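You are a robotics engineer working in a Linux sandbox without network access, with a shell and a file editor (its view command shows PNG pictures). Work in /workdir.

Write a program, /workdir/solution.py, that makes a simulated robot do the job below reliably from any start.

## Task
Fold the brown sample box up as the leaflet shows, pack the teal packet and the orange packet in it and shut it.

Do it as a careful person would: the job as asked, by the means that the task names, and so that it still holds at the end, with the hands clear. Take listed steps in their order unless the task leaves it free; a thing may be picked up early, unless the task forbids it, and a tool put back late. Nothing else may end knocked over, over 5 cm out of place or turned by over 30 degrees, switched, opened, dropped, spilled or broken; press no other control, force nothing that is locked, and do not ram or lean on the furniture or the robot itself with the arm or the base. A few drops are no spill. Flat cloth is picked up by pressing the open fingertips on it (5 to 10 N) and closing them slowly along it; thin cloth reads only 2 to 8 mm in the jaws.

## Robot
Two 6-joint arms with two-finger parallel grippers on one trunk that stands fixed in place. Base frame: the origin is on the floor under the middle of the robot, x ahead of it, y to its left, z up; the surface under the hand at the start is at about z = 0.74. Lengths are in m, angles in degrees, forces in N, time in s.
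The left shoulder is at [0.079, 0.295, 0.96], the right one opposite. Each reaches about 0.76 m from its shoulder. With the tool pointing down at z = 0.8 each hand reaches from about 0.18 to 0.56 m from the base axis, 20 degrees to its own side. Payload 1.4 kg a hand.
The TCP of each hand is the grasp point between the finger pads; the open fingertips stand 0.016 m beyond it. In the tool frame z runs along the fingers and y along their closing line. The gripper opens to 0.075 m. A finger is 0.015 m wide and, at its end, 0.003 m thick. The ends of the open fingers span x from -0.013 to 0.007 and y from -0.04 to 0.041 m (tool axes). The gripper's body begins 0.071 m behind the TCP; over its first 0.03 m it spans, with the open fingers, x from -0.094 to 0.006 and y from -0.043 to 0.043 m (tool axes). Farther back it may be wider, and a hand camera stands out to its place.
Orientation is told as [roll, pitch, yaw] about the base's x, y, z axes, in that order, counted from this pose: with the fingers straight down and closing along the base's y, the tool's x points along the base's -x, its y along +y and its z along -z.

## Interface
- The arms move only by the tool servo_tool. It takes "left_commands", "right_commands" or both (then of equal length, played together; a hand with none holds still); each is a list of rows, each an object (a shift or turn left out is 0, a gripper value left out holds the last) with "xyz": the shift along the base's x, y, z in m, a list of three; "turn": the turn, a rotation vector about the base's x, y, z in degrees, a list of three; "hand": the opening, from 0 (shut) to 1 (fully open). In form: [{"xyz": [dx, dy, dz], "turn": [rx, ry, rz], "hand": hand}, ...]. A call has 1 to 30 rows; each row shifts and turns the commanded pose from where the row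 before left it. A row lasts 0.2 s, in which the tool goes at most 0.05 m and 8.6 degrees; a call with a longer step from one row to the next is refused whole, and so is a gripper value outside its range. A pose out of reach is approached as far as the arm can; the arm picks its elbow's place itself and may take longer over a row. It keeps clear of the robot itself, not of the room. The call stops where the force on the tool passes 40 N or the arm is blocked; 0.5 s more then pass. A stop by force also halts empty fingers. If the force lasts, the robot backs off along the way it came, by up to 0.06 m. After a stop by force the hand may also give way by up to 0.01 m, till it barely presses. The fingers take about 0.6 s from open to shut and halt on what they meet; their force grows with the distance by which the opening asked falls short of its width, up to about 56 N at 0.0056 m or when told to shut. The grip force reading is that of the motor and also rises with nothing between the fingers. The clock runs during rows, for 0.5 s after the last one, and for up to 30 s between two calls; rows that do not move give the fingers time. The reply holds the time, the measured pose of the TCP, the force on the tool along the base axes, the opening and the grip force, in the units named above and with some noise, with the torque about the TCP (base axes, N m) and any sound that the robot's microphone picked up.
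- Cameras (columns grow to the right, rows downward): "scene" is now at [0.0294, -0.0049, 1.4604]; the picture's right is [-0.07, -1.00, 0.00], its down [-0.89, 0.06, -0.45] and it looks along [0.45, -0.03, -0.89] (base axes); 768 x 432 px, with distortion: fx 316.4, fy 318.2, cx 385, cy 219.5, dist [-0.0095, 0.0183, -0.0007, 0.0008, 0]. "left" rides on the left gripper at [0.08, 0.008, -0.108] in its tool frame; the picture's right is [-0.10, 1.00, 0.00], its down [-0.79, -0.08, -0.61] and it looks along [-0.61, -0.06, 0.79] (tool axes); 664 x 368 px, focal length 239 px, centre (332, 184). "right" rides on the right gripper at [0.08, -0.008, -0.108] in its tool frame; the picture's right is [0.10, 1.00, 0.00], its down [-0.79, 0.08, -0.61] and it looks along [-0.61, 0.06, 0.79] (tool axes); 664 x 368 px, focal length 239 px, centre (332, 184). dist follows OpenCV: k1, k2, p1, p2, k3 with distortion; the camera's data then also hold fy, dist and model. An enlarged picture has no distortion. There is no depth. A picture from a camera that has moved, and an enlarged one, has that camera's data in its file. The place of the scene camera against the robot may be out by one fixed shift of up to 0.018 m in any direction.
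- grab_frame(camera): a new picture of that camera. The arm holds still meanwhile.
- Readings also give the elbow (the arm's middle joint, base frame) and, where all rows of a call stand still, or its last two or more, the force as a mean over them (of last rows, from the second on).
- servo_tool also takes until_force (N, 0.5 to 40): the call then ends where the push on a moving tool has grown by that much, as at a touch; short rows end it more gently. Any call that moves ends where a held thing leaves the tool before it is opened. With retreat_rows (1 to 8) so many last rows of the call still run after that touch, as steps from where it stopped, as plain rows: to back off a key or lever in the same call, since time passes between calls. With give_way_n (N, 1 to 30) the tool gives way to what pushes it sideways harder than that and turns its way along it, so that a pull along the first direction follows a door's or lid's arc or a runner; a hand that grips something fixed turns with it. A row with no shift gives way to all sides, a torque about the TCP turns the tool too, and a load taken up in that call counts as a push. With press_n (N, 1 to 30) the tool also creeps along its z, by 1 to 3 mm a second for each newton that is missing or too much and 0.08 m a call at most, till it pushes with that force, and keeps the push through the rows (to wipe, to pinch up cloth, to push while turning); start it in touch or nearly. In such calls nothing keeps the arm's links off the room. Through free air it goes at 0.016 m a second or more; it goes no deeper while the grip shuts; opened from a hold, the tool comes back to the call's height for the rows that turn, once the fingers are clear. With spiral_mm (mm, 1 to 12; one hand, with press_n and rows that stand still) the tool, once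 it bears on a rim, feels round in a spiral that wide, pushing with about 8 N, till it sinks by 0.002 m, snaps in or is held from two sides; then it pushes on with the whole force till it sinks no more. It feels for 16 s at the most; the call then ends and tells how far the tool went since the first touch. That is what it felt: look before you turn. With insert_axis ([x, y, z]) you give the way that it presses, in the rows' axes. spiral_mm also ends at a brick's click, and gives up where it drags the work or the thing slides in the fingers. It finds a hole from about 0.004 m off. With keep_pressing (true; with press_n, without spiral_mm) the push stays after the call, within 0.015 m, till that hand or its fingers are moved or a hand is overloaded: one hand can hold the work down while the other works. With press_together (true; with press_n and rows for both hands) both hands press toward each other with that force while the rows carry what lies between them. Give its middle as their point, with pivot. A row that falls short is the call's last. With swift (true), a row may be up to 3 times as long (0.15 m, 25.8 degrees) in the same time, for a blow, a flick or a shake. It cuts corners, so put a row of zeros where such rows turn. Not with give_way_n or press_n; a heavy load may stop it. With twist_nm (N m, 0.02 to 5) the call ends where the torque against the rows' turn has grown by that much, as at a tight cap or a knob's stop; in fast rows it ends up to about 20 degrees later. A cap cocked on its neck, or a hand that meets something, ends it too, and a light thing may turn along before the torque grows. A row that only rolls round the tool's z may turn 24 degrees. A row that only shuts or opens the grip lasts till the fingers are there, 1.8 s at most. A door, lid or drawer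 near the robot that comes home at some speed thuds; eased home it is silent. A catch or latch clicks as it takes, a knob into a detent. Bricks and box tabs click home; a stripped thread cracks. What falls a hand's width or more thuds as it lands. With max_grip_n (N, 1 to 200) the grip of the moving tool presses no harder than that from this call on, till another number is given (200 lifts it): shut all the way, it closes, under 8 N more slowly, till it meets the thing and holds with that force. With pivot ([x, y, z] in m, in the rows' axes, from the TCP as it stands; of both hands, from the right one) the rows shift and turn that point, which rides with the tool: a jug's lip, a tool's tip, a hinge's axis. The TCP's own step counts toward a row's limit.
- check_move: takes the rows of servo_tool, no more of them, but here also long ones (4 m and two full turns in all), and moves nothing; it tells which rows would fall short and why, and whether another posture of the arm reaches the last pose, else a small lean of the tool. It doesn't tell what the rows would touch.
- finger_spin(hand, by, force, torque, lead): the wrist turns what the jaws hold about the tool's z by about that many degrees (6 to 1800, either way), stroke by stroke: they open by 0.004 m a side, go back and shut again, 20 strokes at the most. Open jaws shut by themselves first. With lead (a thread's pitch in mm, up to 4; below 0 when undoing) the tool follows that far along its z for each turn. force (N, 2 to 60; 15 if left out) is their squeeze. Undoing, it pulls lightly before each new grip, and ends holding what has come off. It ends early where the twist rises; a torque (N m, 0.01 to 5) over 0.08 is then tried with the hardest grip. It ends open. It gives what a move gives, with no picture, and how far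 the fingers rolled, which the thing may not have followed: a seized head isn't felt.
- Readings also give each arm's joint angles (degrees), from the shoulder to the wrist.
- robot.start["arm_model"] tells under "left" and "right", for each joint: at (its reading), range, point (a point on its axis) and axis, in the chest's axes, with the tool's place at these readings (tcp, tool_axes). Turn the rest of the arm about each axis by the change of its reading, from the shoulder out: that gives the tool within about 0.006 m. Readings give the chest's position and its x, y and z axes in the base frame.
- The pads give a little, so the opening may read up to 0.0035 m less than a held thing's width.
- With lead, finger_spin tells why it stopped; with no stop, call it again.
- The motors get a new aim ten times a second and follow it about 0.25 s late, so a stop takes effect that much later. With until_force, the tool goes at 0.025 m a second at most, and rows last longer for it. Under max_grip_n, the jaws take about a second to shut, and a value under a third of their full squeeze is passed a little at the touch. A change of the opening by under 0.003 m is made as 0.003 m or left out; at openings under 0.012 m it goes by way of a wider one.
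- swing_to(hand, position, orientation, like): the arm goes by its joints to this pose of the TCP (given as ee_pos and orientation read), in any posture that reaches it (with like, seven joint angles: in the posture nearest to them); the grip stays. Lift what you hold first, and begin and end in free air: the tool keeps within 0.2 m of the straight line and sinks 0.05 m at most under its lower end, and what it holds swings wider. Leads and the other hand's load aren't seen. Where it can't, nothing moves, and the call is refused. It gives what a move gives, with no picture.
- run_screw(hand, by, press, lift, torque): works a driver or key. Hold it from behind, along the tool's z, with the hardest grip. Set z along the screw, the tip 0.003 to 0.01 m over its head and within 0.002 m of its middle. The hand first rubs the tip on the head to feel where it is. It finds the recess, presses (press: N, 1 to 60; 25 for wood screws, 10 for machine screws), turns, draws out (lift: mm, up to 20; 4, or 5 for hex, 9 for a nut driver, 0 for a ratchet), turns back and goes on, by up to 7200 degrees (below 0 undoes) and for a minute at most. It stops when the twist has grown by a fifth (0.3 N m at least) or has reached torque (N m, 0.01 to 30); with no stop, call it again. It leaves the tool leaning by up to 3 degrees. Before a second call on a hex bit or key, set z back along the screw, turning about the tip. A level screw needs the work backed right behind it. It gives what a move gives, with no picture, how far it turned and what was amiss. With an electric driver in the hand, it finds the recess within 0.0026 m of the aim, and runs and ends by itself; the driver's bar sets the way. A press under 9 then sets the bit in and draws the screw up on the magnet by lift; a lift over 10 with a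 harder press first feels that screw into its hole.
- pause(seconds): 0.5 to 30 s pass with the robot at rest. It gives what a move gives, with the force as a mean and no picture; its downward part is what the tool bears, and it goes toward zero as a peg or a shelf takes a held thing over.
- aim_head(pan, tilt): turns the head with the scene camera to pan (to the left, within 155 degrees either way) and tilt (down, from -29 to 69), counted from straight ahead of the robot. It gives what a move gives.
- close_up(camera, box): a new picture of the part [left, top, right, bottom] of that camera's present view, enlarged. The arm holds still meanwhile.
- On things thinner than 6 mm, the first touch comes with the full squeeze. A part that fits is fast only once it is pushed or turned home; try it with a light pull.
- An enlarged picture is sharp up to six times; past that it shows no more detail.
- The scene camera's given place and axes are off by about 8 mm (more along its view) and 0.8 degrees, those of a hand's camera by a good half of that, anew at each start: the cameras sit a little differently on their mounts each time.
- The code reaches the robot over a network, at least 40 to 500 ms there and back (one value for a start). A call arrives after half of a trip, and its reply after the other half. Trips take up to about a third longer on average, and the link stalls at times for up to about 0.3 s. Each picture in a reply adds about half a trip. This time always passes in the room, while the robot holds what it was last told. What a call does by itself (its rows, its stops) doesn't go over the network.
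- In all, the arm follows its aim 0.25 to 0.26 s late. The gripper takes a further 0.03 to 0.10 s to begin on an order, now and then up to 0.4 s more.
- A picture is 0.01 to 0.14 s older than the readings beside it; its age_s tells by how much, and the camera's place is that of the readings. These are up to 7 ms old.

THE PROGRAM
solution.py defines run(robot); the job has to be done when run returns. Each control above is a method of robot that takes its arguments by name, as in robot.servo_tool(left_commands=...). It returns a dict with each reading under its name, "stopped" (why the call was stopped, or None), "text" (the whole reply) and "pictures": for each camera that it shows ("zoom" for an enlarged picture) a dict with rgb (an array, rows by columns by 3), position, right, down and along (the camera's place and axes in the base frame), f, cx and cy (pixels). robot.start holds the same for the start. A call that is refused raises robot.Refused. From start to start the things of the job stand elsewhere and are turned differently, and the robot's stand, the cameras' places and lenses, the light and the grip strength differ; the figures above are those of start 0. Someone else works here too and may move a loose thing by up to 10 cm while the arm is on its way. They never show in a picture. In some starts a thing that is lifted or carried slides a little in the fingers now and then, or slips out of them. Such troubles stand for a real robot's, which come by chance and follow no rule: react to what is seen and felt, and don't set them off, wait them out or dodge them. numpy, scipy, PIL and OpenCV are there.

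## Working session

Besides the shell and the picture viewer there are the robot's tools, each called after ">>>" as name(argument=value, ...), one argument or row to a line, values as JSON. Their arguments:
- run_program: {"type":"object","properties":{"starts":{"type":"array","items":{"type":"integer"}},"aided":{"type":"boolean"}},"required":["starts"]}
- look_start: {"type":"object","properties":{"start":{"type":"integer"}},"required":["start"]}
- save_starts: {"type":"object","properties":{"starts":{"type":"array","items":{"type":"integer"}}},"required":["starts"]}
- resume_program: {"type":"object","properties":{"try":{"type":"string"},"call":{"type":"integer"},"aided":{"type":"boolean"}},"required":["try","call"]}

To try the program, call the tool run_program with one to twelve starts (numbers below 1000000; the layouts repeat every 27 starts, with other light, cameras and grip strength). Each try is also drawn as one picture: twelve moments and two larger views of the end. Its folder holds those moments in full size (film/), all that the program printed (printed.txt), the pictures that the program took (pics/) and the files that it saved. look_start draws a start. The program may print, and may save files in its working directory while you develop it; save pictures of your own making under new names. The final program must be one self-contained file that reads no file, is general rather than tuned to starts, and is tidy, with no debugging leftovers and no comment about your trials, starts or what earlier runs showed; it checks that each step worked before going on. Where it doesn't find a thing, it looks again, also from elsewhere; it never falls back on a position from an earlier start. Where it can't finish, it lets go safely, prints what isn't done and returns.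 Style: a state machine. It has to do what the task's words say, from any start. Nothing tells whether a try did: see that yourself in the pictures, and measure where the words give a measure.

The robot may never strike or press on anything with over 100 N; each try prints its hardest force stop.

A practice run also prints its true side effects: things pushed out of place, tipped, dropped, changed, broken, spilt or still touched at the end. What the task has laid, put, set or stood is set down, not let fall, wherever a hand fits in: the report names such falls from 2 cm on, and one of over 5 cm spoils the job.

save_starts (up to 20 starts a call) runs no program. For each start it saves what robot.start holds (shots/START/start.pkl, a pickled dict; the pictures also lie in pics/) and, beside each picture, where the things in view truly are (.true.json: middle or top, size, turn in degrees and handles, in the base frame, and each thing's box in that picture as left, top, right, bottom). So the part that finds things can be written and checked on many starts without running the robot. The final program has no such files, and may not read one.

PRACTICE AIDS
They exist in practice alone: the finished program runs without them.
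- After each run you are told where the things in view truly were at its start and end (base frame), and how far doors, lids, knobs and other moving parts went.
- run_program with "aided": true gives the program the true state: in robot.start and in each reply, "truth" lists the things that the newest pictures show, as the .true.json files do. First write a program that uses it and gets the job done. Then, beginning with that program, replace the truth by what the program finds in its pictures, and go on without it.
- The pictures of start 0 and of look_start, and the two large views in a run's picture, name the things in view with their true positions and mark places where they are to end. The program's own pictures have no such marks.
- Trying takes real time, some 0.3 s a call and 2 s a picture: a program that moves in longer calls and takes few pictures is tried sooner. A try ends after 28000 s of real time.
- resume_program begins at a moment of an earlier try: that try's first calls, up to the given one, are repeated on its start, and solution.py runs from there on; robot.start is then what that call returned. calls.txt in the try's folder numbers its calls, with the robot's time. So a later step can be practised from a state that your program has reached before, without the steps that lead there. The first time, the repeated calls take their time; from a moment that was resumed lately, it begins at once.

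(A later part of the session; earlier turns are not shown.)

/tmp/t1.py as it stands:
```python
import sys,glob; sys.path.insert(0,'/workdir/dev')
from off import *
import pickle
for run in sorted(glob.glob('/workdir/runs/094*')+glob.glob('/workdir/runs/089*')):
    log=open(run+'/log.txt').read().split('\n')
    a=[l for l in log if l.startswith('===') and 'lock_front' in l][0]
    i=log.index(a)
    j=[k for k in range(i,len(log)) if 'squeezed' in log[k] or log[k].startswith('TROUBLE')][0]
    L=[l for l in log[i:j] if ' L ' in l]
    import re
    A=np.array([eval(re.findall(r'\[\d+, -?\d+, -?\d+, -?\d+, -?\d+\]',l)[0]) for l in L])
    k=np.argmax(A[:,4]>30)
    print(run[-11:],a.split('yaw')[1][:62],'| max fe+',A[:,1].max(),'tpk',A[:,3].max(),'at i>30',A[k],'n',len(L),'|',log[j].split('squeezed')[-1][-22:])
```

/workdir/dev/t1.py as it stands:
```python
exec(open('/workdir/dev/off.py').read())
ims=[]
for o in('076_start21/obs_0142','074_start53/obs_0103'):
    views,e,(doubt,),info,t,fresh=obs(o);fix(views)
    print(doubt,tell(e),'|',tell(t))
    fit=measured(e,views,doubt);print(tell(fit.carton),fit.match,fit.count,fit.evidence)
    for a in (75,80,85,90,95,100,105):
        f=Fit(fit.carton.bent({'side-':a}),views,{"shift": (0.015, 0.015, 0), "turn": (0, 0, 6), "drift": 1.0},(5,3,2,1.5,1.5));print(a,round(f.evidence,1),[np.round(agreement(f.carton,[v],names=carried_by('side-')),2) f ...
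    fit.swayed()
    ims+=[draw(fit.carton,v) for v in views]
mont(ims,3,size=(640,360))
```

```bash
cd /workdir && python3 /tmp/t1.py 2>&1 | cut -c1-220; grep -v -E "hist| L | S " runs/094_start77/log.txt | cut -c1-190 | head -150
```

```text
089_start41  -165.0 s+=86 fe+=88 be+=91 s-=86 fe-=92 be-=94 f=50 | max fe+ 99 tpk 98 at i>30 [90 91 90 98 43] n 27 | .4 [90.3, 79.7, 100.6]
089_start43  -166.6 s+=85 fe+=89 be+=91 s-=86 fe-=88 be-=92 f=49 | max fe+ 98 tpk 98 at i>30 [91 93 91 98 32] n 26 | 2.9 [90.1, 80.8, 99.2]
089_start44  -150.5 s+=85 fe+=89 be+=92 s-=85 fe-=92 be-=93 f=49 | max fe+ 104 tpk 96 at i>30 [ 85 103  91  56  42] n 26 | .4 [89.8, 70.4, 107.7]
089_start45  -163.1 s+=86 fe+=88 be+=91 s-=86 fe-=91 be-=91 f=49 | max fe+ 99 tpk 98 at i>30 [86 98 91 62 37] n 27 | .5 [90.2, 71.6, 108.6]
089_start46  -165.5 s+=86 fe+=86 be+=92 s-=77 fe-=76 be-=94 f=49 | max fe+ 121 tpk 96 at i>30 [ 83 110  92  54  33] n 27 | .9 [89.8, 70.4, 107.9]
089_start48  -149.8 s+=86 fe+=89 be+=91 s-=85 fe-=92 be-=89 f=45 | max fe+ 98 tpk 98 at i>30 [88 94 91 80 34] n 26 | .4 [90.1, 70.1, 107.8]
089_start51  179.1 s+=85 fe+=92 be+=90 s-=84 fe-=89 be-=90 f=48 | max fe+ 106 tpk 68 at i>30 [ 85 104  91  56  38] n 24 | .9 [90.5, 67.3, 112.4]
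089_start52  164.3 s+=85 fe+=89 be+=89 s-=85 fe-=92 be-=90 f=49 | max fe+ 98 tpk 98 at i>30 [90 90 88 97 40] n 21 | .0 [89.7, 78.0, 102.1]
089_start55  -165.0 s+=86 fe+=89 be+=92 s-=86 fe-=87 be-=90 f=49 | max fe+ 97 tpk 97 at i>30 [90 89 86 84 48] n 22 | .9 [90.5, 79.6, 100.8]
089_start56  179.3 s+=86 fe+=90 be+=91 s-=86 fe-=92 be-=95 f=49 | max fe+ 102 tpk 98 at i>30 [91 93 91 98 37] n 33 | .0 [89.8, 70.4, 107.8]
089_start57  -165.0 s+=85 fe+=88 be+=91 s-=86 fe-=89 be-=90 f=49 | max fe+ 98 tpk 98 at i>30 [90 90 90 98 37] n 27 | .5 [89.9, 70.8, 109.4]
089_start58  -160.8 s+=86 fe+=88 be+=92 s-=86 fe-=88 be-=94 f=49 | max fe+ 98 tpk 98 at i>30 [91 91 90 98 33] n 25 | .3 [89.8, 70.4, 107.6]
094_start59  -166.0 s+=85 fe+=89 be+=90 s-=86 fe-=92 be-=95 f=49 | max fe+ 102 tpk 98 at i>30 [91 91 90 98 41] n 27 | .2 [90.4, 80.3, 100.2]
094_start60  -149.3 s+=86 fe+=89 be+=91 s-=85 fe-=87 be-=89 f=49 | max fe+ 111 tpk 98 at i>30 [90 90 88 97 35] n 29 | .7 [89.7, 75.7, 104.2]
094_start61  -178.2 s+=86 fe+=89 be+=92 s-=86 fe-=92 be-=95 f=49 | max fe+ 98 tpk 98 at i>30 [90 90 88 97 38] n 25 | .0 [90.2, 72.4, 107.7]
094_start63  -150.2 s+=86 fe+=89 be+=92 s-=86 fe-=92 be-=89 f=49 | max fe+ 98 tpk 98 at i>30 [86 97 91 68 33] n 23 | .2 [90.0, 72.0, 108.2]
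094_start64  -165.1 s+=85 fe+=89 be+=91 s-=84 fe-=91 be-=94 f=49 | max fe+ 101 tpk 88 at i>30 [86 95 91 63 54] n 25 | .1 [90.2, 69.7, 110.3]
094_start65  -166.0 s+=86 fe+=89 be+=91 s-=86 fe-=89 be-=93 f=49 | max fe+ 97 tpk 98 at i>30 [90 91 90 98 37] n 24 | .3 [89.6, 70.7, 106.0]
094_start67  -179.4 s+=85 fe+=89 be+=91 s-=85 fe-=92 be-=94 f=50 | max fe+ 102 tpk 70 at i>30 [ 84 102  91  59  32] n 26 | .1 [90.1, 67.2, 112.7]
094_start73  -167.1 s+=86 fe+=87 be+=92 s-=78 fe-=77 be-=92 f=49 | max fe+ 110 tpk 40 at i>30 [ 85 107  92  37  50] n 26 | .1 [90.5, 55.1, 120.9]
094_start74  -165.7 s+=85 fe+=90 be+=91 s-=86 fe-=91 be-=91 f=45 | max fe+ 97 tpk 98 at i>30 [91 91 90 98 38] n 27 | .3 [89.7, 70.6, 107.0]
094_start76  -149.9 s+=85 fe+=88 be+=90 s-=85 fe-=93 be-=90 f=50 | max fe+ 103 tpk 98 at i>30 [91 91 88 97 32] n 21 | .5 [90.0, 70.1, 108.1]
094_start77  -167.2 s+=85 fe+=83 be+=96 s-=85 fe-=90 be-=87 f=48 b=4 | max fe+ 104 tpk 60 at i>30 [ 83 103  92  52  39] n 28 | 8.0 [70.6, 15.1, 68.0]
094_start80  -150.2 s+=86 fe+=88 be+=92 s-=85 fe-=91 be-=94 f=44 | max fe+ 98 tpk 98 at i>30 [90 90 88 98 36] n 24 | .0 [90.2, 78.5, 101.6]
=== 6 t=4 real=6 calibrate (487,-67) yaw 58.0 
 [50] blank (487,-54) yaw 60.1  | T (487,-67) yaw 58.0 
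=== 50 t=96 real=115 first_side (487,-67) yaw 58.0 
 [65] look m=0.45/515 moved 27,1 err 1.8 11.8 1.5 r[,0,,1,-1]
=== 65 t=129 real=154 first_side (450,-123) yaw 57.4 
 [76] look m=0.46/539 moved 17,0 err 2.3 11.4 1.5 r[1,1,1]
=== 76 t=147 real=170 first_side (436,-137) yaw 57.3 
 [76] pinch right side- (23, -35, 10, 1)
 [81] look m=0.42/395 moved 0,0 err 2.4 11.2 1.5 r[-1,,2,,1]
 [97] look m=0.43/435 moved 6,1 err 1.7 11.8 1.4 s-=48/49 r[1,2,1]
=== 97 t=176 real=212 turn_round (440,-103) yaw 56.5 s-=49
=== 97 t=176 real=212 square_side (440,-103) yaw 56.5 s-=49
 [97] carry to [ 0.46  -0.099] -135
 [97] pinch right side- (23, 25, -15, 1)
 [102] look m=0.47/437 moved 0,0 err 1.6 11.6 1.4 r[,1,-1,,1]
 [114] look m=0.47/445 moved 3,0 err 1.8 12.0 1.6 r[-1,,3,-2]
 [114] pinch right side- (28, 0, -20, 1)
 [119] look m=0.47/428 moved 0,0 err 1.7 12.0 1.6 r[,0,,0,-2]
 [132] held 60 (455,-105) yaw 123.2 s-=143 fe-=-14 be-=-14
 [141] look m=0.45/505 moved 2,0 err 1.4 12.4 1.6 s-=85/86 r[0,0,1]
=== 141 t=293 real=371 turn_round (452,-106) yaw 122.7 s-=86
 [141] carry to [ 0.44  -0.079] 175
 [141] pinch right side- (23, 0, -15, 1)
 [147] look m=0.48/427 moved 0,0 err 1.5 12.3 1.5 r[,1,-1,,0]
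 [160] look m=0.46/393 moved 1,1 err 1.2 12.2 1.6 r[-3,,3,-4]
 [160] carry to [ 0.41  -0.149] -100
 [160] pinch right side- (23, 25, 0, -1)
 [166] look m=0.45/408 moved 0,0 err 1.1 11.9 1.7 r[-3,,0,-4]
 [181] look m=0.50/279 moved 3,1 err 2.4 10.4 1.5 r[,4,-2,,0]
=== 181 t=344 real=440 first_side (408,-158) yaw -102.7 s-=86
 [181] pinch right side+ (23, 20, 0, 1)
 [186] look m=0.48/467 moved 0,0 err 2.3 10.5 1.5 s+=4/0 r[,2,-1,,3]
 [200] look m=0.48/493 moved 5,0 err 1.9 11.2 1.8 s+=48/49 r[0,1,1]
=== 200 t=372 real=484 square_side (413,-126) yaw -103.2 s+=49 s-=85
 [200] pinch right side+ (28, 0, -20, 1)
 [205] look m=0.52/442 moved 0,0 err 1.8 11.0 1.8 r[,2,-1,,1]
 [216] held 60 (413,-124) yaw -102.7 s+=142 fe+=-12 be+=-12 s-=85
 [224] look m=0.54/469 moved 5,1 err 1.6 10.6 1.6 s+=85/85 r[,0,,1,-1]
=== 224 t=463 real=604 turn_ear (408,-126) yaw -102.1 s+=85 s-=85
 [224] pinch right back ear+ (48, -3, -90, 1)
 [229] look m=0.49/355 moved 0,0 err 1.7 10.7 1.6 r[,0,,0,-1]
 [242] held 15 (366,-224) yaw -23.5 tilt 2 s+=94 be+=74 s-=85 b=-6 l=4
 [250] look m=0.45/426 moved 90,55 err 3.5 8.2 1.8 be+=16/42 r[,0,,0,-1]
=== 250 t=515 real=689 turn_ear (355,-198) yaw -47.7 s+=85 be+=42 s-=85
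 [250] pinch left back ear- (48, 3, 105, -1)
 [255] look m=0.44/376 moved 1,0 err 4.2 8.8 1.6 be+=16/42 l[,0,,0,-1] r[1,1,1]
 [265] held 15 (348,-208) yaw -53.8 tilt 4 s+=85 be+=42 s-=89 be-=146 f=2
 [273] look m=0.43/495 moved 9,3 err 4.0 8.7 1.8 be+=16/42 be-=86/88 l[,2,,1,-2] r[1,0,1]
=== 273 t=573 real=768 turn_ear (347,-199) yaw -50.8 s+=85 be+=42 s-=86 be-=88
 [273] carry to [ 0.42  -0.059] -60
 [273] pinch right side+ (23, 0, 0, 1)
 [278] look m=0.47/456 moved 0,0 err 4.1 8.6 1.8 be+=16/42 r[,1,-2,,0]
 [291] look m=0.45/441 moved 3,0 err 0.6 10.6 1.6 be+=16/42 r[-2,,2,-2]
 [291] pinch left front ear- (45, -3, -90, 1)
 [297] look m=0.43/199 moved 1,0 err -0.4 10.3 1.6 be+=16/42 l[,1,,0,-2]
 [306] held 15 (420,-72) yaw -62.0 tilt 3 s+=84 be+=42 s-=89 fe-=153 be-=87 b=3
 [314] look m=0.43/497 moved 3,2 err 0.3 10.9 1.6 be+=16/42 fe-=92/92 l[,0,,0,-1]
=== 314 t=659 real=880 turn_ear (416,-70) yaw -63.3 s+=84 be+=42 s-=86 fe-=92 be-=87
 [314] carry to [ 0.42  -0.059] -120
 [314] pinch right side+ (23, 0, 0, 1)
 [318] look m=0.45/673 moved 0,0 err 0.4 10.6 1.7 be+=16/42 l[0,0,0] r[-1,-3,-1]
 [329] look m=0.45/645 moved 7,0 err 0.4 11.4 1.6 be+=16/42 l[,0,,0,-1] r[-1,,2,,2]
 [329] pinch right back ear+ (48, -3, -90, 1)
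 [334] look m=0.45/360 moved 0,0 err 0.2 11.3 1.6 be+=16/42 r[-1,,1,,0]
   ?? settle right left 4.3mm 0.9deg [ 0.   0.1 -1.   1.3  0.7  0.2] elbow 65.0
TROUBLE [346] turn_ear: the right fingers did not close on the back ear+ ['prepare', 'grasp', 'take', 'take']
     l err [-0.1 -0.3 -2.6] [-0.4 -0.1 -0.1] w 0.075 F [-0.3, -1.0, 1.5]
     r err [ 10.7  -6.7 -23.5] [-1.8 -1.8 -1.5] w 0.0 F [3.4, 0.1, 20.1]
turn_ear: the right fingers did not close on the back ear+
=== 346 t=699 real=933 recover (421,-67) yaw -122.0 tilt 1 s+=68 be+=42 s-=86 fe-=91 be-=87 w+=2
 [358] look m=0.45/677 moved 1,0 err 1.6 10.7 1.8 be+=16/42 l[,1,,1,-2] r[,1,-1,-2]
=== 358 t=718 real=958 turn_ear (414,-95) yaw -126.8 s+=68 be+=42 s-=85 fe-=91 be-=87 b=2
 [358] pinch right front ear+ (45, 3, 90, -1)
   !! 361 servo_tool ["right OOR: row 7 (row 7: the arm would meet the robot's body; short by 0.007 m and 6.0 degrees)"]
TROUBLE [361] turn_ear: a move led out of reach ['prepare', 'grasp', 'take', 'take', 'travel', 'new', 'drive', 'play', 'after_shortfall']
     l err [-1.   0.6 -2.1] [-0.1  0.2 -0.2] w 0.075 F [-0.6, -0.8, 3.1]
     r err [0. 0. 0.] [0. 0. 0.] w 0.0403 F [1.1, 0.8, -1.5]
turn_ear: a move led out of reach
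=== 361 t=734 real=970 recover (414,-95) yaw -126.8 s+=68 be+=42 s-=85 fe-=91 be-=87 b=2
   !! 363 servo_tool ['stopped in row 2 (right hand): the force on the tool passed its limit ']
TROUBLE [364] recover: a move was cut short (stopped in row 2 (right hand): the force on the tool passed its limit at 40 N (the readings are from after the stop); the comman ['free_hands', '
     l err [-1.1  0.7 -3.2] [-0.3  0.3 -0.2] w 0.075 F [-0.3, -2.7, 0.7]
     r err [0. 0. 0.] [0. 0. 0.] w 0.0343 F [0.6, 0.2, 1.6]
recover: a move was cut short (stopped in row 2 (right hand): the force on the tool passed its limit at 40 N (the readings are from after the stop); the commanded pose is now the measured on
=== 364 t=736 real=973 recover (414,-95) yaw -126.8 s+=68 be+=42 s-=85 fe-=91 be-=87 b=2
 [373] look m=0.44/695 moved 0,0 err 1.6 10.9 1.9 be+=16/42 l[,2,,1,-1] r[,0,-1,-2]
=== 373 t=754 real=991 turn_ear (414,-95) yaw -126.8 s+=68 be+=42 s-=85 fe-=91 be-=87 b=2
 [373] pinch right front ear+ (45, 3, 90, -1)
 [379] look m=0.45/249 moved 1,0 err 2.2 11.0 1.7 be+=16/42 r[,2,,1,-1]
 [391] held 15 (427,-117) yaw -140.7 tilt 2 s+=91 fe+=139 be+=42 s-=85 fe-=91 be-=87 b=2
 [399] look m=0.51/484 moved 23,9 err 2.6 11.2 1.7 fe+=82/83 be+=16/42 r[,1,,0,-3]
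=== 399 t=817 real=1092 turn_ear (417,-118) yaw -136.3 s+=85 fe+=83 be+=42 s-=85 fe-=91 be-=87 b=2
 [399] pinch right back ear+ (48, -3, -90, 1)
 [404] look m=0.45/361 moved 0,0 err 2.4 11.1 1.6 s+=89/85 be+=18/42 r[,0,-1,-2]
 [411] held 15 (430,-111) yaw -144.5 tilt 3 s+=87 fe+=82 be+=161 s-=85 fe-=91 be-=87 f=3 b=3
 [419] look m=0.52/522 moved 14,11 err 2.9 11.4 1.5 be+=97/97 r[,1,,1,-4]
=== 419 t=866 real=1177 raise_front (430,-122) yaw -147.4 s+=85 fe+=82 be+=97 s-=85 fe-=91 be-=87 b=3
 [419] carry to [ 0.38  -0.139] -165
 [419] pinch right side+ (23, 0, 0, 1)
 [424] look m=0.49/391 moved 0,0 err 2.9 11.6 1.5 s+=89/85 r[,0,-1,,0]
 [437] look m=0.48/376 moved 6,0 err 3.3 10.2 1.6 r[-1,-1,,1]
 [437] pinch right side+ (23, 25, 45, -1)
 [443] look m=0.56/328 moved 0,0 err 3.4 10.3 1.6 r[2,1,0]
 [453] held 10 (371,-93) yaw -169.1 tilt 88 s+=85 fe+=89 be+=96 s-=85 fe-=90 be-=87 f=88 b=4
 [459] look m=0.60/345 moved 2,0 err 3.5 10.0 1.8 f=48/48 b=0/4 r[1,0,0]
=== 459 t=934 real=1279 lock_front (383,-144) yaw -167.2 s+=85 fe+=83 be+=96 s-=85 fe-=90 be-=87 f=48 b=4
 [459] carry to [ 0.38  -0.139] -135
 [459] pinch right side+ (23, 0, 0, 1)
 [465] look m=0.53/373 moved 0,0 err 3.4 9.8 1.8 b=0/4 r[0,0,0]
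 [474] look m=0.52/399 moved 5,0 err 3.5 10.2 1.6 b=0/4 r[,0,,0,-1]
 [481] look m=0.48/448 moved 0,0 err 3.6 10.1 1.3 b=0/4 l[4,0,0] r[,0,,0,-3]
 [516] insist [-1. -1.  0.] lead 3 (379,-145) yaw -136.3 tilt 9 s+=85 fe+=86 be+=96 s-=86 fe-=89 be-=87 f=65 t=29 i=53 b=8
 [518] insist [-1. -5. -1.] lead 0 (379,-145) yaw -136.2 tilt 5 s+=85 fe+=87 be+=96 s-=86 fe-=89 be-=87 f=70 t=16 i=64 b=5
 [520] insist [-1. -6.  1.] lead 0 (379,-145) yaw -136.2 tilt 3 s+=85 fe+=87 be+=96 s-=86 fe-=89 be-=87 f=71 t=17 i=66 b=3
 [523] squeezed 0.0095 0.0403 28.0 [70.6, 15.1, 68.0]
 [526] squeezed 0.0095 0.0403 27.1 [67.2, 16.9, 68.8]
 [529] squeezed 0.0095 0.0403 27.3 [64.5, 16.8, 68.5]
 [532] squeezed 0.0 0.0403 27.5 [71.1, 16.6, 68.5]
TROUBLE [532] lock_front: the inner wall did not fold down ['pinch_walls']
     l err [-5.1  5.9  1.9] [ 1.3  1.3 -0.2] w 0.0403 F [-0.4, 2.9, 4.2]
     r err [ 4.   2.1 19.9] [ 0.7 -0.5 -0. ] w 0.0 F [-4.6, -1.6, 12.6]
lock_front: the inner wall did not fold down
=== 532 t=1046 real=1438 recover (378,-145) yaw -136.1 s+=85 fe+=87 be+=96 s-=86 fe-=89 be-=87 f=71 t=17 i=68
 [547] look m=0.51/771 moved 2,0 err 4.8 9.5 1.7 s+=89/85 f=49/53 t=43/28 i=44/52 l[,1,,1,-3] r[,2,-2,,0]
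=== 547 t=1077 real=1475 lock_front (389,-156) yaw -136.2 s+=85 fe+=83 be+=96 s-=86 fe-=89 be-=87 f=53 t=28 i=52 b=3
 [552] look m=0.49/435 moved 1,0 err 4.2 9.3 1.8 s+=88/85 f=49/53 t=43/28 i=44/52 l[,3,,3,-7] r[,2,-1,-5]
 [569] insist [ 1. -0.  3.] lead 11 (389,-157) yaw -136.1 tilt 9 s+=83 fe+=87 be+=96 s-=86 fe-=89 be-=87 f=78 t=29 i=52 b=9
 [571] insist [ 1. -3.  4.] lead 0 (389,-157) yaw -136.2 tilt 5 s+=83 fe+=86 be+=96 s-=86 fe-=89 be-=87 f=69 t=23 i=87 b=4
 [573] insist [ 1. -5.  2.] lead 0 (389,-156) yaw -136.2 tilt 2 s+=83 fe+=90 be+=96 s-=86 fe-=89 be-=87 f=72 t=22 i=87 b=2
 [577] insist [ 2. -5.  4.] lead 15 (389,-156) yaw -136.2 s+=85 fe+=87 be+=96 s-=86 fe-=89 be-=87 f=72 t=23 i=91
 [580] squeezed 0.0095 0.0475 29.2 [71.8, 15.6, 98.2]
 [583] squeezed 0.0095 0.0475 29.1 [71.7, 15.4, 98.3]
 [586] squeezed 0.0095 0.0475 29.1 [70.8, 15.4, 98.3]
 [589] squeezed 0.0 0.0475 29.2 [71.7, 15.4, 98.7]
TROUBLE [589] lock_front: the inner wall did not fold down ['pinch_walls']
     l err [-5.3  2.9 12.1] [ 0.4  1.  -0.5] w 0.0475 F [-5.6, 7.2, 5.9]
     r err [ 3.1  0.2 17.8] [ 0.3 -0.2 -0.3] w 0.0 F [-3.0, -1.4, 8.1]
lock_front: the inner wall did not fold down
=== 589 t=1131 real=1555 recover (389,-157) yaw -136.0 be+=96 be-=87
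 [604] look m=0.54/731 moved 1,0 err 5.0 9.3 1.7 s+=89/85 f=49/53 t=37/22 i=43/54 l[,3,-1,-3] r[,2,-2,,1]
=== 604 t=1165 real=1593 lock_front (393,-161) yaw -136.2 s+=85 fe+=84 be+=96 s-=86 fe-=89 be-=87 f=53 t=22 i=54 b=2
 [609] look m=0.54/450 moved 1,0 err 4.5 9.5 1.5 s+=89/85 f=49/53 t=37/22 i=43/54 l[,0,-1,-3] r[,0,-1,-4]
 [629] insist [-0. -0.  2.] lead 12 (394,-161) yaw -136.0 tilt 7 s+=83 fe+=87 be+=96 s-=86 fe-=89 be-=86 f=77 t=22 i=54 b=7
 [631] insist [ 1. -3.  3.] lead 0 (393,-161) yaw -136.1 tilt 3 s+=83 fe+=86 be+=96 s-=86 fe-=89 be-=86 f=70 t=22 i=84 b=3
 [633] insist [ 0. -7.  2.] lead 0 (393,-161) yaw -136.0 tilt 1 s+=83 fe+=86 be+=96 s-=86 fe-=89 be-=86 f=72 t=22 i=84
 [638] insist [ 1. -7.  3.] lead 24 (393,-161) yaw -136.0 s+=85 fe+=87 be+=96 s-=86 fe-=89 be-=86 f=71 t=23 i=91
 [641] squeezed 0.0095 0.0452 29.4 [70.1, 17.0, 97.4]
 [644] squeezed 0.0095 0.0452 28.8 [69.9, 16.9, 97.4]
 [647] squeezed 0.0095 0.0452 29.4 [69.2, 16.9, 97.5]
 [650] squeezed 0.0 0.0452 29.6 [70.8, 16.9, 97.9]
```

```bash
cd /workdir && grep -E " L " runs/094_start77/log.txt | head -32 | cut -c1-150; echo; grep -E " L " runs/094_start74/log.txt | head -30 | cut -c1-150; grep -h -B3 "held 15" runs/094*/log.txt runs/089*/log.txt | grep -E "pinch .* ear|held 15" | paste - - | grep ear | sed -E 's/ +/ /g' | awk '{print}' | cut -c1-170 | head -100
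```

```text
  cal 19 L [ 1.  -0.2  1.   1.4  2.1 -1.3] [-5.1 -2.8 -8.4] R [ 1.5 -0.5  1.2 -2.9 -0.4  1.7] [-0.3 -1.1 10.1] head [-7.  -9.8 12. ] miss [0.8 1.  2.6
 [491] L [0 0] l [  -2 -180   68] [   0 -182   68] [85, 83, 48, 1, 0] [ 0  1 -2] 4
 [492] L [0 0] l [   1 -182   28] [   2 -184   28] [85, 83, 48, 1, 0] [-1 -1  2] 4
 [493] L [0 0] l [   0 -181   29] [   1 -184   28] [85, 83, 48, 1, 0] [0 0 2] 4
 [494] L [0 0] l [   0 -170   47] [   1 -171   48] [85, 83, 48, 1, 0] [ 0 -1 -3] 4
 [495] L [0 0] l [   0 -151   65] [   2 -151   66] [84, 83, 51, 1, 0] [  1 -10  -1] 4
 [496] L [0 0] l [   0 -130   77] [   1 -128   77] [84, 85, 64, 1, 1] [ 1 -5 -1] 4
 [497] L [0 0] l [   0 -107   82] [   1 -102   82] [84, 87, 78, 3, 2] [ 1 -7  0] 3
 [498] L [0 0] l [  0 -80  86] [  1 -75  85] [84, 90, 90, 4, 3] [ 0 -9 -1] 5
 [499] L [0 0] l [  0 -76  83] [  1 -65  81] [84, 91, 91, 7, 5] [  1 -10   1] 3
 [500] L [0 0] l [  0 -75  82] [  1 -57  79] [84, 91, 91, 9, 6] [  1 -13   1] 2
 [501] L [0 0] l [  0 -73  82] [  1 -51  79] [84, 95, 91, 11, 8] [  2 -18   1] 2
 [502] L [0 0] l [  0 -68  78] [  1 -39  73] [84, 104, 92, 21, 11] [  1 -15   3] 1
 [503] L [0 0] l [  0 -61  76] [  1 -32  71] [84, 104, 92, 37, 11] [  0 -14   3] 2
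 [504] L [0 0] l [  0 -53  70] [  0 -27  64] [84, 104, 92, 53, 11] [  1 -12   2] 0
 [505] L [0 0] l [  1 -49  63] [  0 -26  53] [83, 104, 92, 60, 16] [-1  1  6] 0
 [506] L [0 0] l [  1 -49  56] [ -1 -28  39] [83, 103, 92, 52, 39] [-1  7 10] 0
 [507] L [0 0] l [  1 -49  55] [ -2 -29  30] [84, 103, 92, 53, 40] [-1  5 12] 0
 [508] L [0 0] l [  2 -49  54] [ -3 -30  24] [84, 103, 92, 54, 41] [-1  6 14] 0
 [509] L [0 0] l [  2 -49  52] [ -4 -32   9] [84, 103, 92, 53, 44] [-2  4 17] 0
 [510] L [0 0] l [  3 -50  50] [ -6 -33  -2] [85, 102, 91, 52, 46] [-3  3 19] 0
 [511] L [0 0] l [  3 -36  45] [ -6 -37  -4] [85, 102, 91, 49, 54] [-2  2 11] 0
 [512] L [0 0] l [ -1 -41  18] [ -8 -49  -5] [86, 89, 84, 49, 74] [  1 -11   4] 0
 [513] L [0 0] l [ -1 -41   5] [ -7 -53  -6] [86, 89, 83, 42, 81] [ 2 -8  1] 0
 [514] L [ 0 -1] l [ -3 -56   6] [ -6 -57   5] [85, 86, 68, 31, 61] [ 0 -3 -1] 0
 [515] L [ 0 -1] l [ -2 -56  16] [ -4 -54  17] [85, 86, 66, 31, 58] [ 0 -5 -2] 4
 [516] L [ 0 -1] l [ -1 -52  27] [ -2 -49  27] [85, 86, 65, 29, 53] [-1 -9 -1] 9
 [518] L [ 0 -1] l [ -1 -52  21] [  0 -47  22] [85, 87, 70, 16, 64] [-2  7  1] 5
 [520] L [ 0 -1] l [ -1 -55  15] [  0 -49  14] [85, 87, 71, 17, 66] [-1  1  1] 3
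 [561] L [0 0] l [  1 -92  68] [  0 -92  68] [85, 83, 53, 28, 52] [ 0  3 -3] 3
 [562] L [0 0] l [ -1 -69  39] [ -1 -69  37] [84, 84, 58, 32, 59] [ 0 -7  4] 0
 [563] L [0 0] l [  1 -64  44] [  1 -64  42] [84, 83, 53, 29, 52] [ 0 -7  1] 1

  cal 15 L [ 0.7  0.8 -0.6  1.8 -1.3 -0.2] [-2.2  1.3  8.4] R [ 0.6 -0.4  1.3 -0.4 -2.2  2.4] [-2.7 -1.2 -4.1] head [12.8  2.7 -0.3] miss [0.8 1.3 1. 
 [431] L [0 0] l [  22 -183   66] [  22 -183   66] [85, 90, 44, 1, 1] [ 0  0 -1] 0
 [432] L [0 0] l [  18 -181   31] [  22 -183   25] [85, 90, 44, 1, 1] [-1 -1  4] 0
 [433] L [0 0] l [  23 -184   24] [  27 -185   19] [85, 90, 44, 1, 1] [-6  1 -1] 0
 [434] L [0 0] l [  24 -183   24] [  26 -185   21] [85, 90, 44, 1, 1] [-3 -1 -3] 0
 [435] L [0 0] l [  23 -171   42] [  23 -171   45] [85, 90, 44, 1, 1] [-1 -1 -3] 0
 [436] L [0 0] l [  22 -153   65] [  23 -152   68] [85, 90, 51, 1, 1] [ 0 -1 -4] 1
 [437] L [0 0] l [  22 -132   77] [  23 -128   78] [85, 90, 64, 2, 1] [ 7 -3 -2] 1
 [438] L [0 0] l [  22 -106   84] [  22 -102   83] [85, 90, 78, 3, 3] [10 -4  0] 1
 [439] L [0 0] l [ 22 -80  85] [ 22 -75  84] [85, 90, 90, 5, 4] [10 -5  0] 1
 [440] L [0 0] l [ 22 -77  83] [ 22 -65  80] [85, 90, 91, 8, 6] [11 -8  1] 0
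 [441] L [0 0] l [ 22 -73  82] [ 22 -56  79] [85, 91, 91, 11, 8] [13 -8  1] 0
 [442] L [0 0] l [ 23 -67  80] [ 22 -43  73] [85, 92, 91, 19, 12] [10 -7  3] 0
 [443] L [0 0] l [ 23 -60  75] [ 22 -37  68] [85, 92, 91, 33, 12] [ 17 -10   3] 0
 [444] L [0 0] l [ 20 -54  71] [ 21 -33  62] [85, 94, 91, 47, 12] [-8  1  4] 0
 [445] L [0 0] l [ 19 -47  60] [ 24 -31  49] [86, 97, 91, 67, 11] [ 1 -4  4] 0
 [446] L [0 0] l [ 18 -46  60] [ 28 -36  48] [86, 97, 91, 70, 11] [-9  3  1] 0
 [447] L [0 0] l [ 18 -47  62] [ 32 -41  48] [86, 97, 91, 68, 9] [-12   5   1] 0
 [448] L [0 0] l [ 19 -47  62] [ 36 -46  45] [86, 96, 91, 67, 9] [-9  4  2] 0
 [449] L [0 0] l [ 19 -46  51] [ 39 -48  33] [88, 97, 91, 80, 11] [ 4 -4  1] 0
 [450] L [0 0] l [ 19 -48  47] [ 41 -52  21] [88, 97, 91, 82, 14] [-3  2  6] 0
 [451] L [0 0] l [ 19 -48  39] [ 43 -55  12] [90, 94, 91, 97, 13] [-2  0  6] 0
 [452] L [0 0] l [ 19 -49  33] [ 45 -57   1] [91, 93, 91, 98, 20] [-2  1  6] 0
 [453] L [0 0] l [ 21 -45  27] [ 47 -59  -5] [91, 93, 91, 98, 24] [-3  1  6] 0
 [455] L [0 0] l [ 21 -45  24] [ 22 -47  22] [91, 91, 90, 98, 38] [11 -5  2] 0
 [458] L [0 0] l [ 20 -50  23] [ 22 -49  14] [91, 91, 90, 98, 49] [10 -4  4] 0
 [459] L [0 0] l [ 19 -50  21] [ 22 -49   3] [91, 91, 90, 98, 52] [ 8 -3  6] 0
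 [460] L [0 0] l [ 16 -50  14] [ 22 -49  -5] [91, 91, 90, 98, 57] [-2  2  7] 0
 [211] pinch right back ear+ (48, -3, -90, 1)	 [227] held 15 (443,-155) yaw -117.3 tilt 2 s+=90 be+=150 s-=85 be-=-2 f=2
 [235] pinch right front ear- (48, -3, -60, -1)	 [248] held 15 (453,-152) yaw -121.2 tilt 4 s+=85 be+=90 s-=93 fe-=156 be-=-2 b=3
 [270] pinch right front ear+ (48, 3, 90, -1)	 [284] held 15 (463,-165) yaw -137.1 tilt 2 s+=89 fe+=151 be+=90 s-=86 fe-=94 be-=-2 b=2
 [310] pinch right back ear- (48, 3, 60, 1)	 [326] held 15 (467,-161) yaw -177.2 tilt 3 s+=86 fe+=90 be+=90 s-=91 fe-=94 be-=158 f=3
 [722] held 15 (377,-114) yaw -31.9 tilt 32 b=32 l=67 fl=52 w+=103 w-=104	 [197] pinch left back ear- (48, 3, 105, -1)
 [215] held 15 (404,-106) yaw -71.9 tilt 4 s+=85 s-=89 be-=149 f=2	 [223] pinch left front ear- (48, -3, -105, 1)
 [239] held 15 (418,-100) yaw -67.5 tilt 3 s+=84 s-=89 fe-=148 be-=89 b=3	 [268] pinch right back ear+ (48, -3, -90, 1)
 [281] held 15 (397,-101) yaw -103.5 tilt 2 s+=92 be+=152 s-=85 fe-=88 be-=89 f=2	 [307] pinch right front ear+ (48, 3, 90, -1)
 [188] pinch right front ear- (48, -3, -75, -1)	 [203] held 15 (427,-116) yaw -100.4 tilt 2 s+=84 s-=92 fe-=156 be-=-4 b=2
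 [230] pinch right back ear+ (48, -3, -90, 1)	 [249] held 15 (400,-118) yaw -104.0 tilt 2 s+=91 be+=153 s-=86 fe-=93 be-=-3 f=2
 [277] pinch right front ear+ (48, 3, 90, -1)	 [293] held 15 (421,-156) yaw -134.6 tilt 2 s+=90 fe+=151 be+=92 s-=86 fe-=93 be-=-3 b=2
 [320] pinch right back ear- (48, 3, 60, 1)	 [334] held 15 (429,-159) yaw -174.4 tilt 3 s+=85 fe+=90 be+=92 s-=91 fe-=93 be-=158 f=3
 [793] held 15 (378,-168) yaw -163.7 tilt 36 b=36 l=69 fl=51 w+=104 w-=104	 [228] pinch left back ear- (48, 3, 105, -1)
 [249] held 15 (413,-105) yaw -79.6 tilt 5 s+=85 s-=89 be-=149 f=2 t=2	 [274] pinch right back ear+ (48, -3, -90, 1)
 [290] held 15 (409,-108) yaw -106.1 tilt 2 s+=92 be+=154 s-=86 be-=89 f=2	 [299] pinch right front ear- (48, -3, -75, -1)
 [317] held 15 (425,-101) yaw -106.3 tilt 4 s+=85 be+=92 s-=92 fe-=156 be-=89 b=4	 [343] pinch right front ear+ (48, 3, 90, -1)
 [206] pinch right back ear+ (48, -3, -90, 1)	 [219] held 15 (401,-116) yaw -109.2 tilt 2 s+=91 be+=152 s-=84 f=2
 [228] pinch right front ear- (48, -3, -75, -1)	 [245] held 15 (414,-109) yaw -108.0 tilt 3 s+=85 be+=91 s-=91 fe-=154 b=2
 [268] pinch right front ear+ (48, 3, 90, -1)	 [284] held 15 (425,-118) yaw -122.0 tilt 2 s+=90 fe+=151 be+=91 s-=84 fe-=92 b=2
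 [310] pinch right back ear- (48, 3, 60, 1)	 [324] held 15 (426,-104) yaw -161.3 tilt 2 s+=85 fe+=90 be+=91 s-=91 fe-=92 be-=157 f=2
 [776] held 15 (377,-65) yaw -31.4 tilt 33 b=33 l=68 fl=52 w+=103 w-=104	 [215] pinch right back ear+ (48, -3, -90, 1)
 [227] held 15 (418,-191) yaw -117.3 tilt 2 s+=92 be+=152 s-=86 fe-=-6 be-=-7 f=2	 [236] pinch right front ear- (45, -3, -60, -1)
 [253] held 15 (444,-184) yaw -112.9 tilt 3 s+=86 be+=91 s-=92 fe-=151 be-=-7 b=3	 [278] pinch right front ear+ (48, 3, 90, -1)
 [292] held 15 (442,-199) yaw -135.1 tilt 2 s+=90 fe+=152 be+=91 s-=86 fe-=90 be-=-7	 [316] pinch right back ear- (48, 3, 60, 1)
 [174] pinch right front ear- (48, -3, -75, -1)	 [190] held 15 (447,-48) yaw -103.4 tilt 3 s+=84 s-=92 fe-=156 b=2
 [214] pinch right back ear+ (48, -3, -90, 1)	 [232] held 15 (415,-58) yaw -103.8 tilt 2 s+=90 be+=152 s-=85 fe-=93 f=2
 [258] pinch right front ear+ (48, 3, 90, -1)	 [277] held 15 (429,-62) yaw -120.5 tilt 2 s+=90 fe+=151 be+=91 s-=85 fe-=93 b=2
 [303] pinch right back ear- (48, 3, 60, 1)	 [323] held 15 (427,-53) yaw -159.6 tilt 3 s+=85 fe+=90 be+=91 s-=90 fe-=93 be-=157 f=3
 [968] held 15 (384,-13) yaw -30.0 tilt 29 b=35 l=61 fl=51 w+=103 w-=103	 [200] pinch right back ear+ (48, -3, -90, 1)
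 [216] held 15 (361,-105) yaw -108.0 tilt 2 s+=90 be+=154 s-=85 f=2	 [244] pinch right front ear- (48, -3, -60, -1)
 [259] held 15 (427,-99) yaw -110.0 tilt 2 s+=85 be+=92 s-=92 fe-=127 b=2	 [267] pinch right front ear+ (48, 3, 105, -1)
 [282] held 15 (397,-107) yaw -136.8 tilt 3 s+=89 fe+=148 be+=92 s-=81 fe-=76 b=3	 [309] pinch right back ear- (48, 3, 60, 1)
 [188] pinch right back ear+ (48, -3, -90, 1)	 [205] held 15 (457,-158) yaw -121.3 tilt 2 s+=91 be+=153 s-=86 fe-=-8 be-=-8 f=2
 [213] pinch right front ear- (48, -3, -60, -1)	 [227] held 15 (547,-111) yaw -62.6 tilt 1 s+=85 be+=91 s-=92 fe-=94 be-=-8
 [257] pinch right front ear- (48, -3, -60, -1)	 [270] held 15 (473,-153) yaw -121.9 tilt 1 s+=85 be+=91 s-=90 fe-=155 be-=-8
 [295] pinch right front ear+ (48, 3, 90, -1)	 [310] held 15 (479,-164) yaw -136.6 tilt 2 s+=89 fe+=152 be+=91 s-=86 fe-=92 be-=-8 b=2
 [337] pinch right back ear- (48, 3, 60, 1)	 [353] held 15 (484,-149) yaw 178.7 tilt 2 s+=85 fe+=91 be+=91 s-=92 fe-=92 be-=152 f=3
 [799] held 15 (428,-76) yaw -29.4 tilt 33 b=33 l=68 fl=52 w+=103 w-=98	 [162] pinch right back ear+ (48, -3, -90, 1)
 [179] held 15 (391,-49) yaw -94.6 tilt 2 s+=90 be+=152 s-=85 f=2	 [188] pinch left back ear- (48, 3, 105, -1)
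 [205] held 15 (391,-47) yaw -94.1 tilt 5 s+=85 be+=91 s-=90 be-=150 f=2 t=2	 [232] pinch right front ear- (48, -3, -60, -1)
 [245] held 15 (422,-45) yaw -124.0 tilt 3 s+=85 be+=91 s-=92 fe-=158 be-=90 b=3	 [254] pinch right front ear+ (48, 3, 90, -1)
 [224] pinch right back ear+ (48, -3, -90, 1)	 [242] held 15 (366,-224) yaw -23.5 tilt 2 s+=94 be+=74 s-=85 b=-6 l=4
 [250] pinch left back ear- (48, 3, 105, -1)	 [265] held 15 (348,-208) yaw -53.8 tilt 4 s+=85 be+=42 s-=89 be-=146 f=2
 [291] pinch left front ear- (45, -3, -90, 1)	 [306] held 15 (420,-72) yaw -62.0 tilt 3 s+=84 be+=42 s-=89 fe-=153 be-=87 b=3
 [373] pinch right front ear+ (45, 3, 90, -1)	 [391] held 15 (427,-117) yaw -140.7 tilt 2 s+=91 fe+=139 be+=42 s-=85 fe-=91 be-=87 b=2
 [399] pinch right back ear+ (48, -3, -90, 1)	 [411] held 15 (430,-111) yaw -144.5 tilt 3 s+=87 fe+=82 be+=161 s-=85 fe-=91 be-=87 f=3 b=3
 [199] pinch right back ear+ (48, -3, -90, 1)	 [218] held 15 (404,-95) yaw -100.9 tilt 2 s+=91 be+=154 s-=83 f=2
 [241] pinch right front ear- (48, -3, -60, -1)	 [255] held 15 (429,-107) yaw -121.9 tilt 3 s+=86 be+=92 s-=92 fe-=155 b=2
 [264] pinch right front ear+ (48, 3, 90, -1)	 [277] held 15 (438,-115) yaw -120.2 tilt 4 s+=92 fe+=150 be+=92 s-=85 fe-=93
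 [304] pinch right back ear- (48, 3, 60, 1)	 [323] held 15 (436,-107) yaw -160.7 tilt 4 s+=86 fe+=90 be+=92 s-=92 fe-=93 be-=158 f=3
 [826] held 15 (381,-28) yaw -32.5 tilt 38 b=38 l=68 fl=53 w+=103 w-=103	 [241] pinch right back ear+ (48, -3, -90, 1)
 [261] held 15 (460,-158) yaw -118.7 tilt 2 s+=90 be+=153 s-=85 f=2	 [270] pinch right front ear- (48, -3, -60, -1)
 [287] held 15 (473,-156) yaw -120.0 tilt 4 s+=85 be+=91 s-=92 fe-=155 b=2	 [311] pinch right front ear+ (48, 3, 90, -1)
 [325] held 15 (479,-166) yaw -136.9 tilt 3 s+=90 fe+=150 be+=91 s-=84 fe-=93 b=2	 [350] pinch right back ear- (48, 3, 60, 1)
 [202] pinch right back ear+ (48, -3, -90, 1)	 [214] held 15 (405,-123) yaw -105.5 tilt 2 s+=91 be+=152 s-=86 fe-=-6 be-=-7 f=2
 [241] held 15 (427,-110) yaw -98.6 tilt 4 s+=85 be+=91 s-=92 fe-=150 be-=-7 b=4	 [266] pinch right front ear+ (48, 3, 90, -1)
 [283] held 15 (427,-120) yaw -122.0 tilt 2 s+=90 fe+=151 be+=91 s-=86 fe-=89 be-=-7 b=2	 [306] pinch right back ear- (48, 3, 60, 1)
 [217] pinch right back ear+ (48, -3, -90, 1)	 [232] held 15 (441,-122) yaw -120.7 tilt 2 s+=91 be+=154 s-=85 f=2
 [241] pinch right front ear- (48, -3, -60, -1)	 [260] held 15 (455,-118) yaw -120.6 tilt 3 s+=85 be+=92 s-=92 fe-=156 b=2
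 [287] pinch right front ear+ (48, 3, 90, -1)	 [304] held 15 (457,-125) yaw -136.3 tilt 2 s+=89 fe+=151 be+=92 s-=85 fe-=94 b=2
 [330] pinch right back ear- (48, 3, 60, 1)	 [345] held 15 (463,-113) yaw -178.4 tilt 3 s+=85 fe+=90 be+=92 s-=92 fe-=94 be-=155 f=3
 [788] held 15 (416,-85) yaw -164.9 tilt 37 b=36 l=68 fl=53 w+=103 w-=105	 [210] pinch right back ear+ (48, -3, -90, 1)
 [227] held 15 (451,-196) yaw -117.4 tilt 2 s+=90 be+=153 s-=86 be-=-5 f=2	 [236] pinch right front ear- (45, -3, -60, -1)
 [251] held 15 (465,-198) yaw -119.2 tilt 4 s+=85 be+=91 s-=92 fe-=155 be-=-5 b=4	 [277] pinch right front ear+ (48, 3, 90, -1)
 [292] held 15 (475,-204) yaw -135.4 tilt 4 s+=92 fe+=150 be+=91 s-=86 fe-=93 be-=-5	 [319] pinch right back ear- (48, 3, 60, 1)
 [209] pinch right back ear+ (48, -3, -90, 1)	 [225] held 15 (367,-115) yaw -106.9 tilt 2 s+=91 be+=154 s-=84 f=2
 [248] pinch right front ear- (48, -3, -60, -1)	 [265] held 15 (428,-106) yaw -109.9 tilt 2 s+=85 be+=92 s-=92 fe-=127 b=2
 [273] pinch right front ear+ (48, 3, 105, -1)	 [287] held 15 (407,-114) yaw -136.9 tilt 3 s+=89 fe+=146 be+=92 s-=84 fe-=75 b=3
 [313] pinch right back ear- (48, 3, 60, 1)	 [326] held 15 (389,-103) yaw -160.7 tilt 2 s+=86 fe+=87 be+=92 s-=92 fe-=75 be-=158 f=2
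 [226] pinch right back ear+ (48, -3, -90, 1)	 [239] held 15 (409,-55) yaw -104.0 tilt 2 s+=91 be+=152 s-=85 be-=89 f=2
 [247] pinch right front ear- (48, -3, -75, -1)	 [262] held 15 (422,-51) yaw -105.7 tilt 3 s+=86 be+=91 s-=92 fe-=156 be-=89 b=3
 [288] pinch right front ear+ (48, 3, 90, -1)	 [307] held 15 (431,-59) yaw -122.7 tilt 2 s+=89 fe+=150 be+=91 s-=85 fe-=93 be-=89
 [750] held 15 (388,-22) yaw -30.1 tilt 31 b=31 l=68 fl=53 w+=105 w-=103	 [237] pinch left back ear- (48, 3, 105, -1)
 [250] held 15 (375,-6) yaw -93.5 tilt 5 s+=84 s-=90 be-=150 f=2 t=2	 [258] pinch right back ear+ (45, -3, -90, 1)
 [271] held 15 (367,-3) yaw -91.6 tilt 2 s+=90 be+=151 s-=84 be-=90 f=2	 [297] pinch left front ear- (48, -3, -90, 1)
 [317] held 15 (422,-0) yaw -59.8 tilt 2 s+=85 be+=90 s-=89 fe-=151 be-=90 b=2	 [325] pinch left front ear+ (45, 3, 60, 1)
 [341] held 15 (419,-6) yaw -57.1 tilt 4 s+=91 fe+=156 be+=90 s-=84 fe-=90 be-=90 b=4	 [177] pinch right back ear+ (48, -3, -90, 1)
 [248] pinch right front ear- (48, -3, -60, -1)	 [265] held 15 (422,-33) yaw -123.1 tilt 3 s+=84 be+=89 s-=92 fe-=157 be-=90 b=3
 [273] pinch right front ear+ (48, 3, 90, -1)	 [288] held 15 (430,-41) yaw -123.4 tilt 2 s+=89 fe+=151 be+=89 s-=85 fe-=94 be-=90 b=2
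 [714] held 15 (387,-43) yaw -31.6 tilt 38 b=38 l=67 fl=52 w+=102 w-=101	 [200] pinch left front ear- (48, -3, -105, 1)
 [216] held 15 (396,-121) yaw -73.9 tilt 2 s+=85 s-=89 fe-=148 b=2	 [224] pinch left back ear- (48, 3, 105, -1)
 [238] held 15 (384,-120) yaw -75.4 tilt 5 s+=85 s-=89 fe-=88 be-=151 f=2 t=2	 [264] pinch right back ear+ (48, -3, -90, 1)
 [281] held 15 (372,-114) yaw -106.9 tilt 2 s+=90 be+=154 s-=86 fe-=88 be-=90 f=2	 [311] pinch right front ear+ (48, 3, 90, -1)
 [207] pinch right back ear+ (48, -3, -90, 1)	 [222] held 15 (456,-208) yaw -120.0 tilt 2 s+=90 be+=152 s-=85 f=2
 [230] pinch right front ear- (48, -3, -75, -1)	 [246] held 15 (470,-205) yaw -120.6 tilt 3 s+=86 be+=91 s-=91 fe-=156 b=2
 [270] pinch right front ear+ (48, 3, 90, -1)	 [287] held 15 (476,-217) yaw -136.5 tilt 1 s+=89 fe+=152 be+=91 s-=86 fe-=93
 [315] pinch right back ear- (48, 3, 60, 1)	 [334] held 15 (482,-211) yaw -175.5 tilt 2 s+=86 fe+=91 be+=91 s-=91 fe-=93 be-=159 f=2
 [803] held 15 (464,-247) yaw -1.1 tilt 32 b=32 l=68 fl=54 w+=100 w-=102	 [216] pinch right back ear+ (48, -3, -90, 1)
 [231] held 15 (420,-122) yaw -105.0 tilt 2 s+=92 be+=153 s-=86 fe-=-8 be-=-8 f=2	 [240] pinch right front ear- (48, -3, -75, -1)
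 [253] held 15 (443,-112) yaw -99.9 tilt 4 s+=85 be+=91 s-=92 fe-=151 be-=-8 b=4	 [276] pinch right front ear+ (48, 3, 90, -1)
 [296] held 15 (442,-125) yaw -137.9 tilt 2 s+=89 fe+=149 be+=91 s-=86 fe-=90 be-=-8 b=2	 [323] pinch right back ear- (48, 3, 60, 1)
 [252] pinch right back ear+ (48, -3, -90, 1)	 [268] held 15 (376,-114) yaw -104.5 tilt 2 s+=91 be+=155 s-=80 fe-=-6 be-=-4 f=2
 [294] pinch right front ear- (48, -3, -60, -1)	 [310] held 15 (487,-49) yaw -60.2 tilt 2 s+=85 be+=92 s-=92 fe-=80 be-=-4
 [318] pinch left front ear- (48, -3, -105, 1)	 [334] held 15 (458,-93) yaw -94.6 tilt 1 s+=85 be+=92 s-=87 fe-=150 be-=-4
 [362] pinch right front ear+ (48, 3, 90, -1)	 [374] held 15 (435,-76) yaw -136.6 tilt 3 s+=89 fe+=148 be+=92 s-=86 fe-=89 be-=-4 b=3
```

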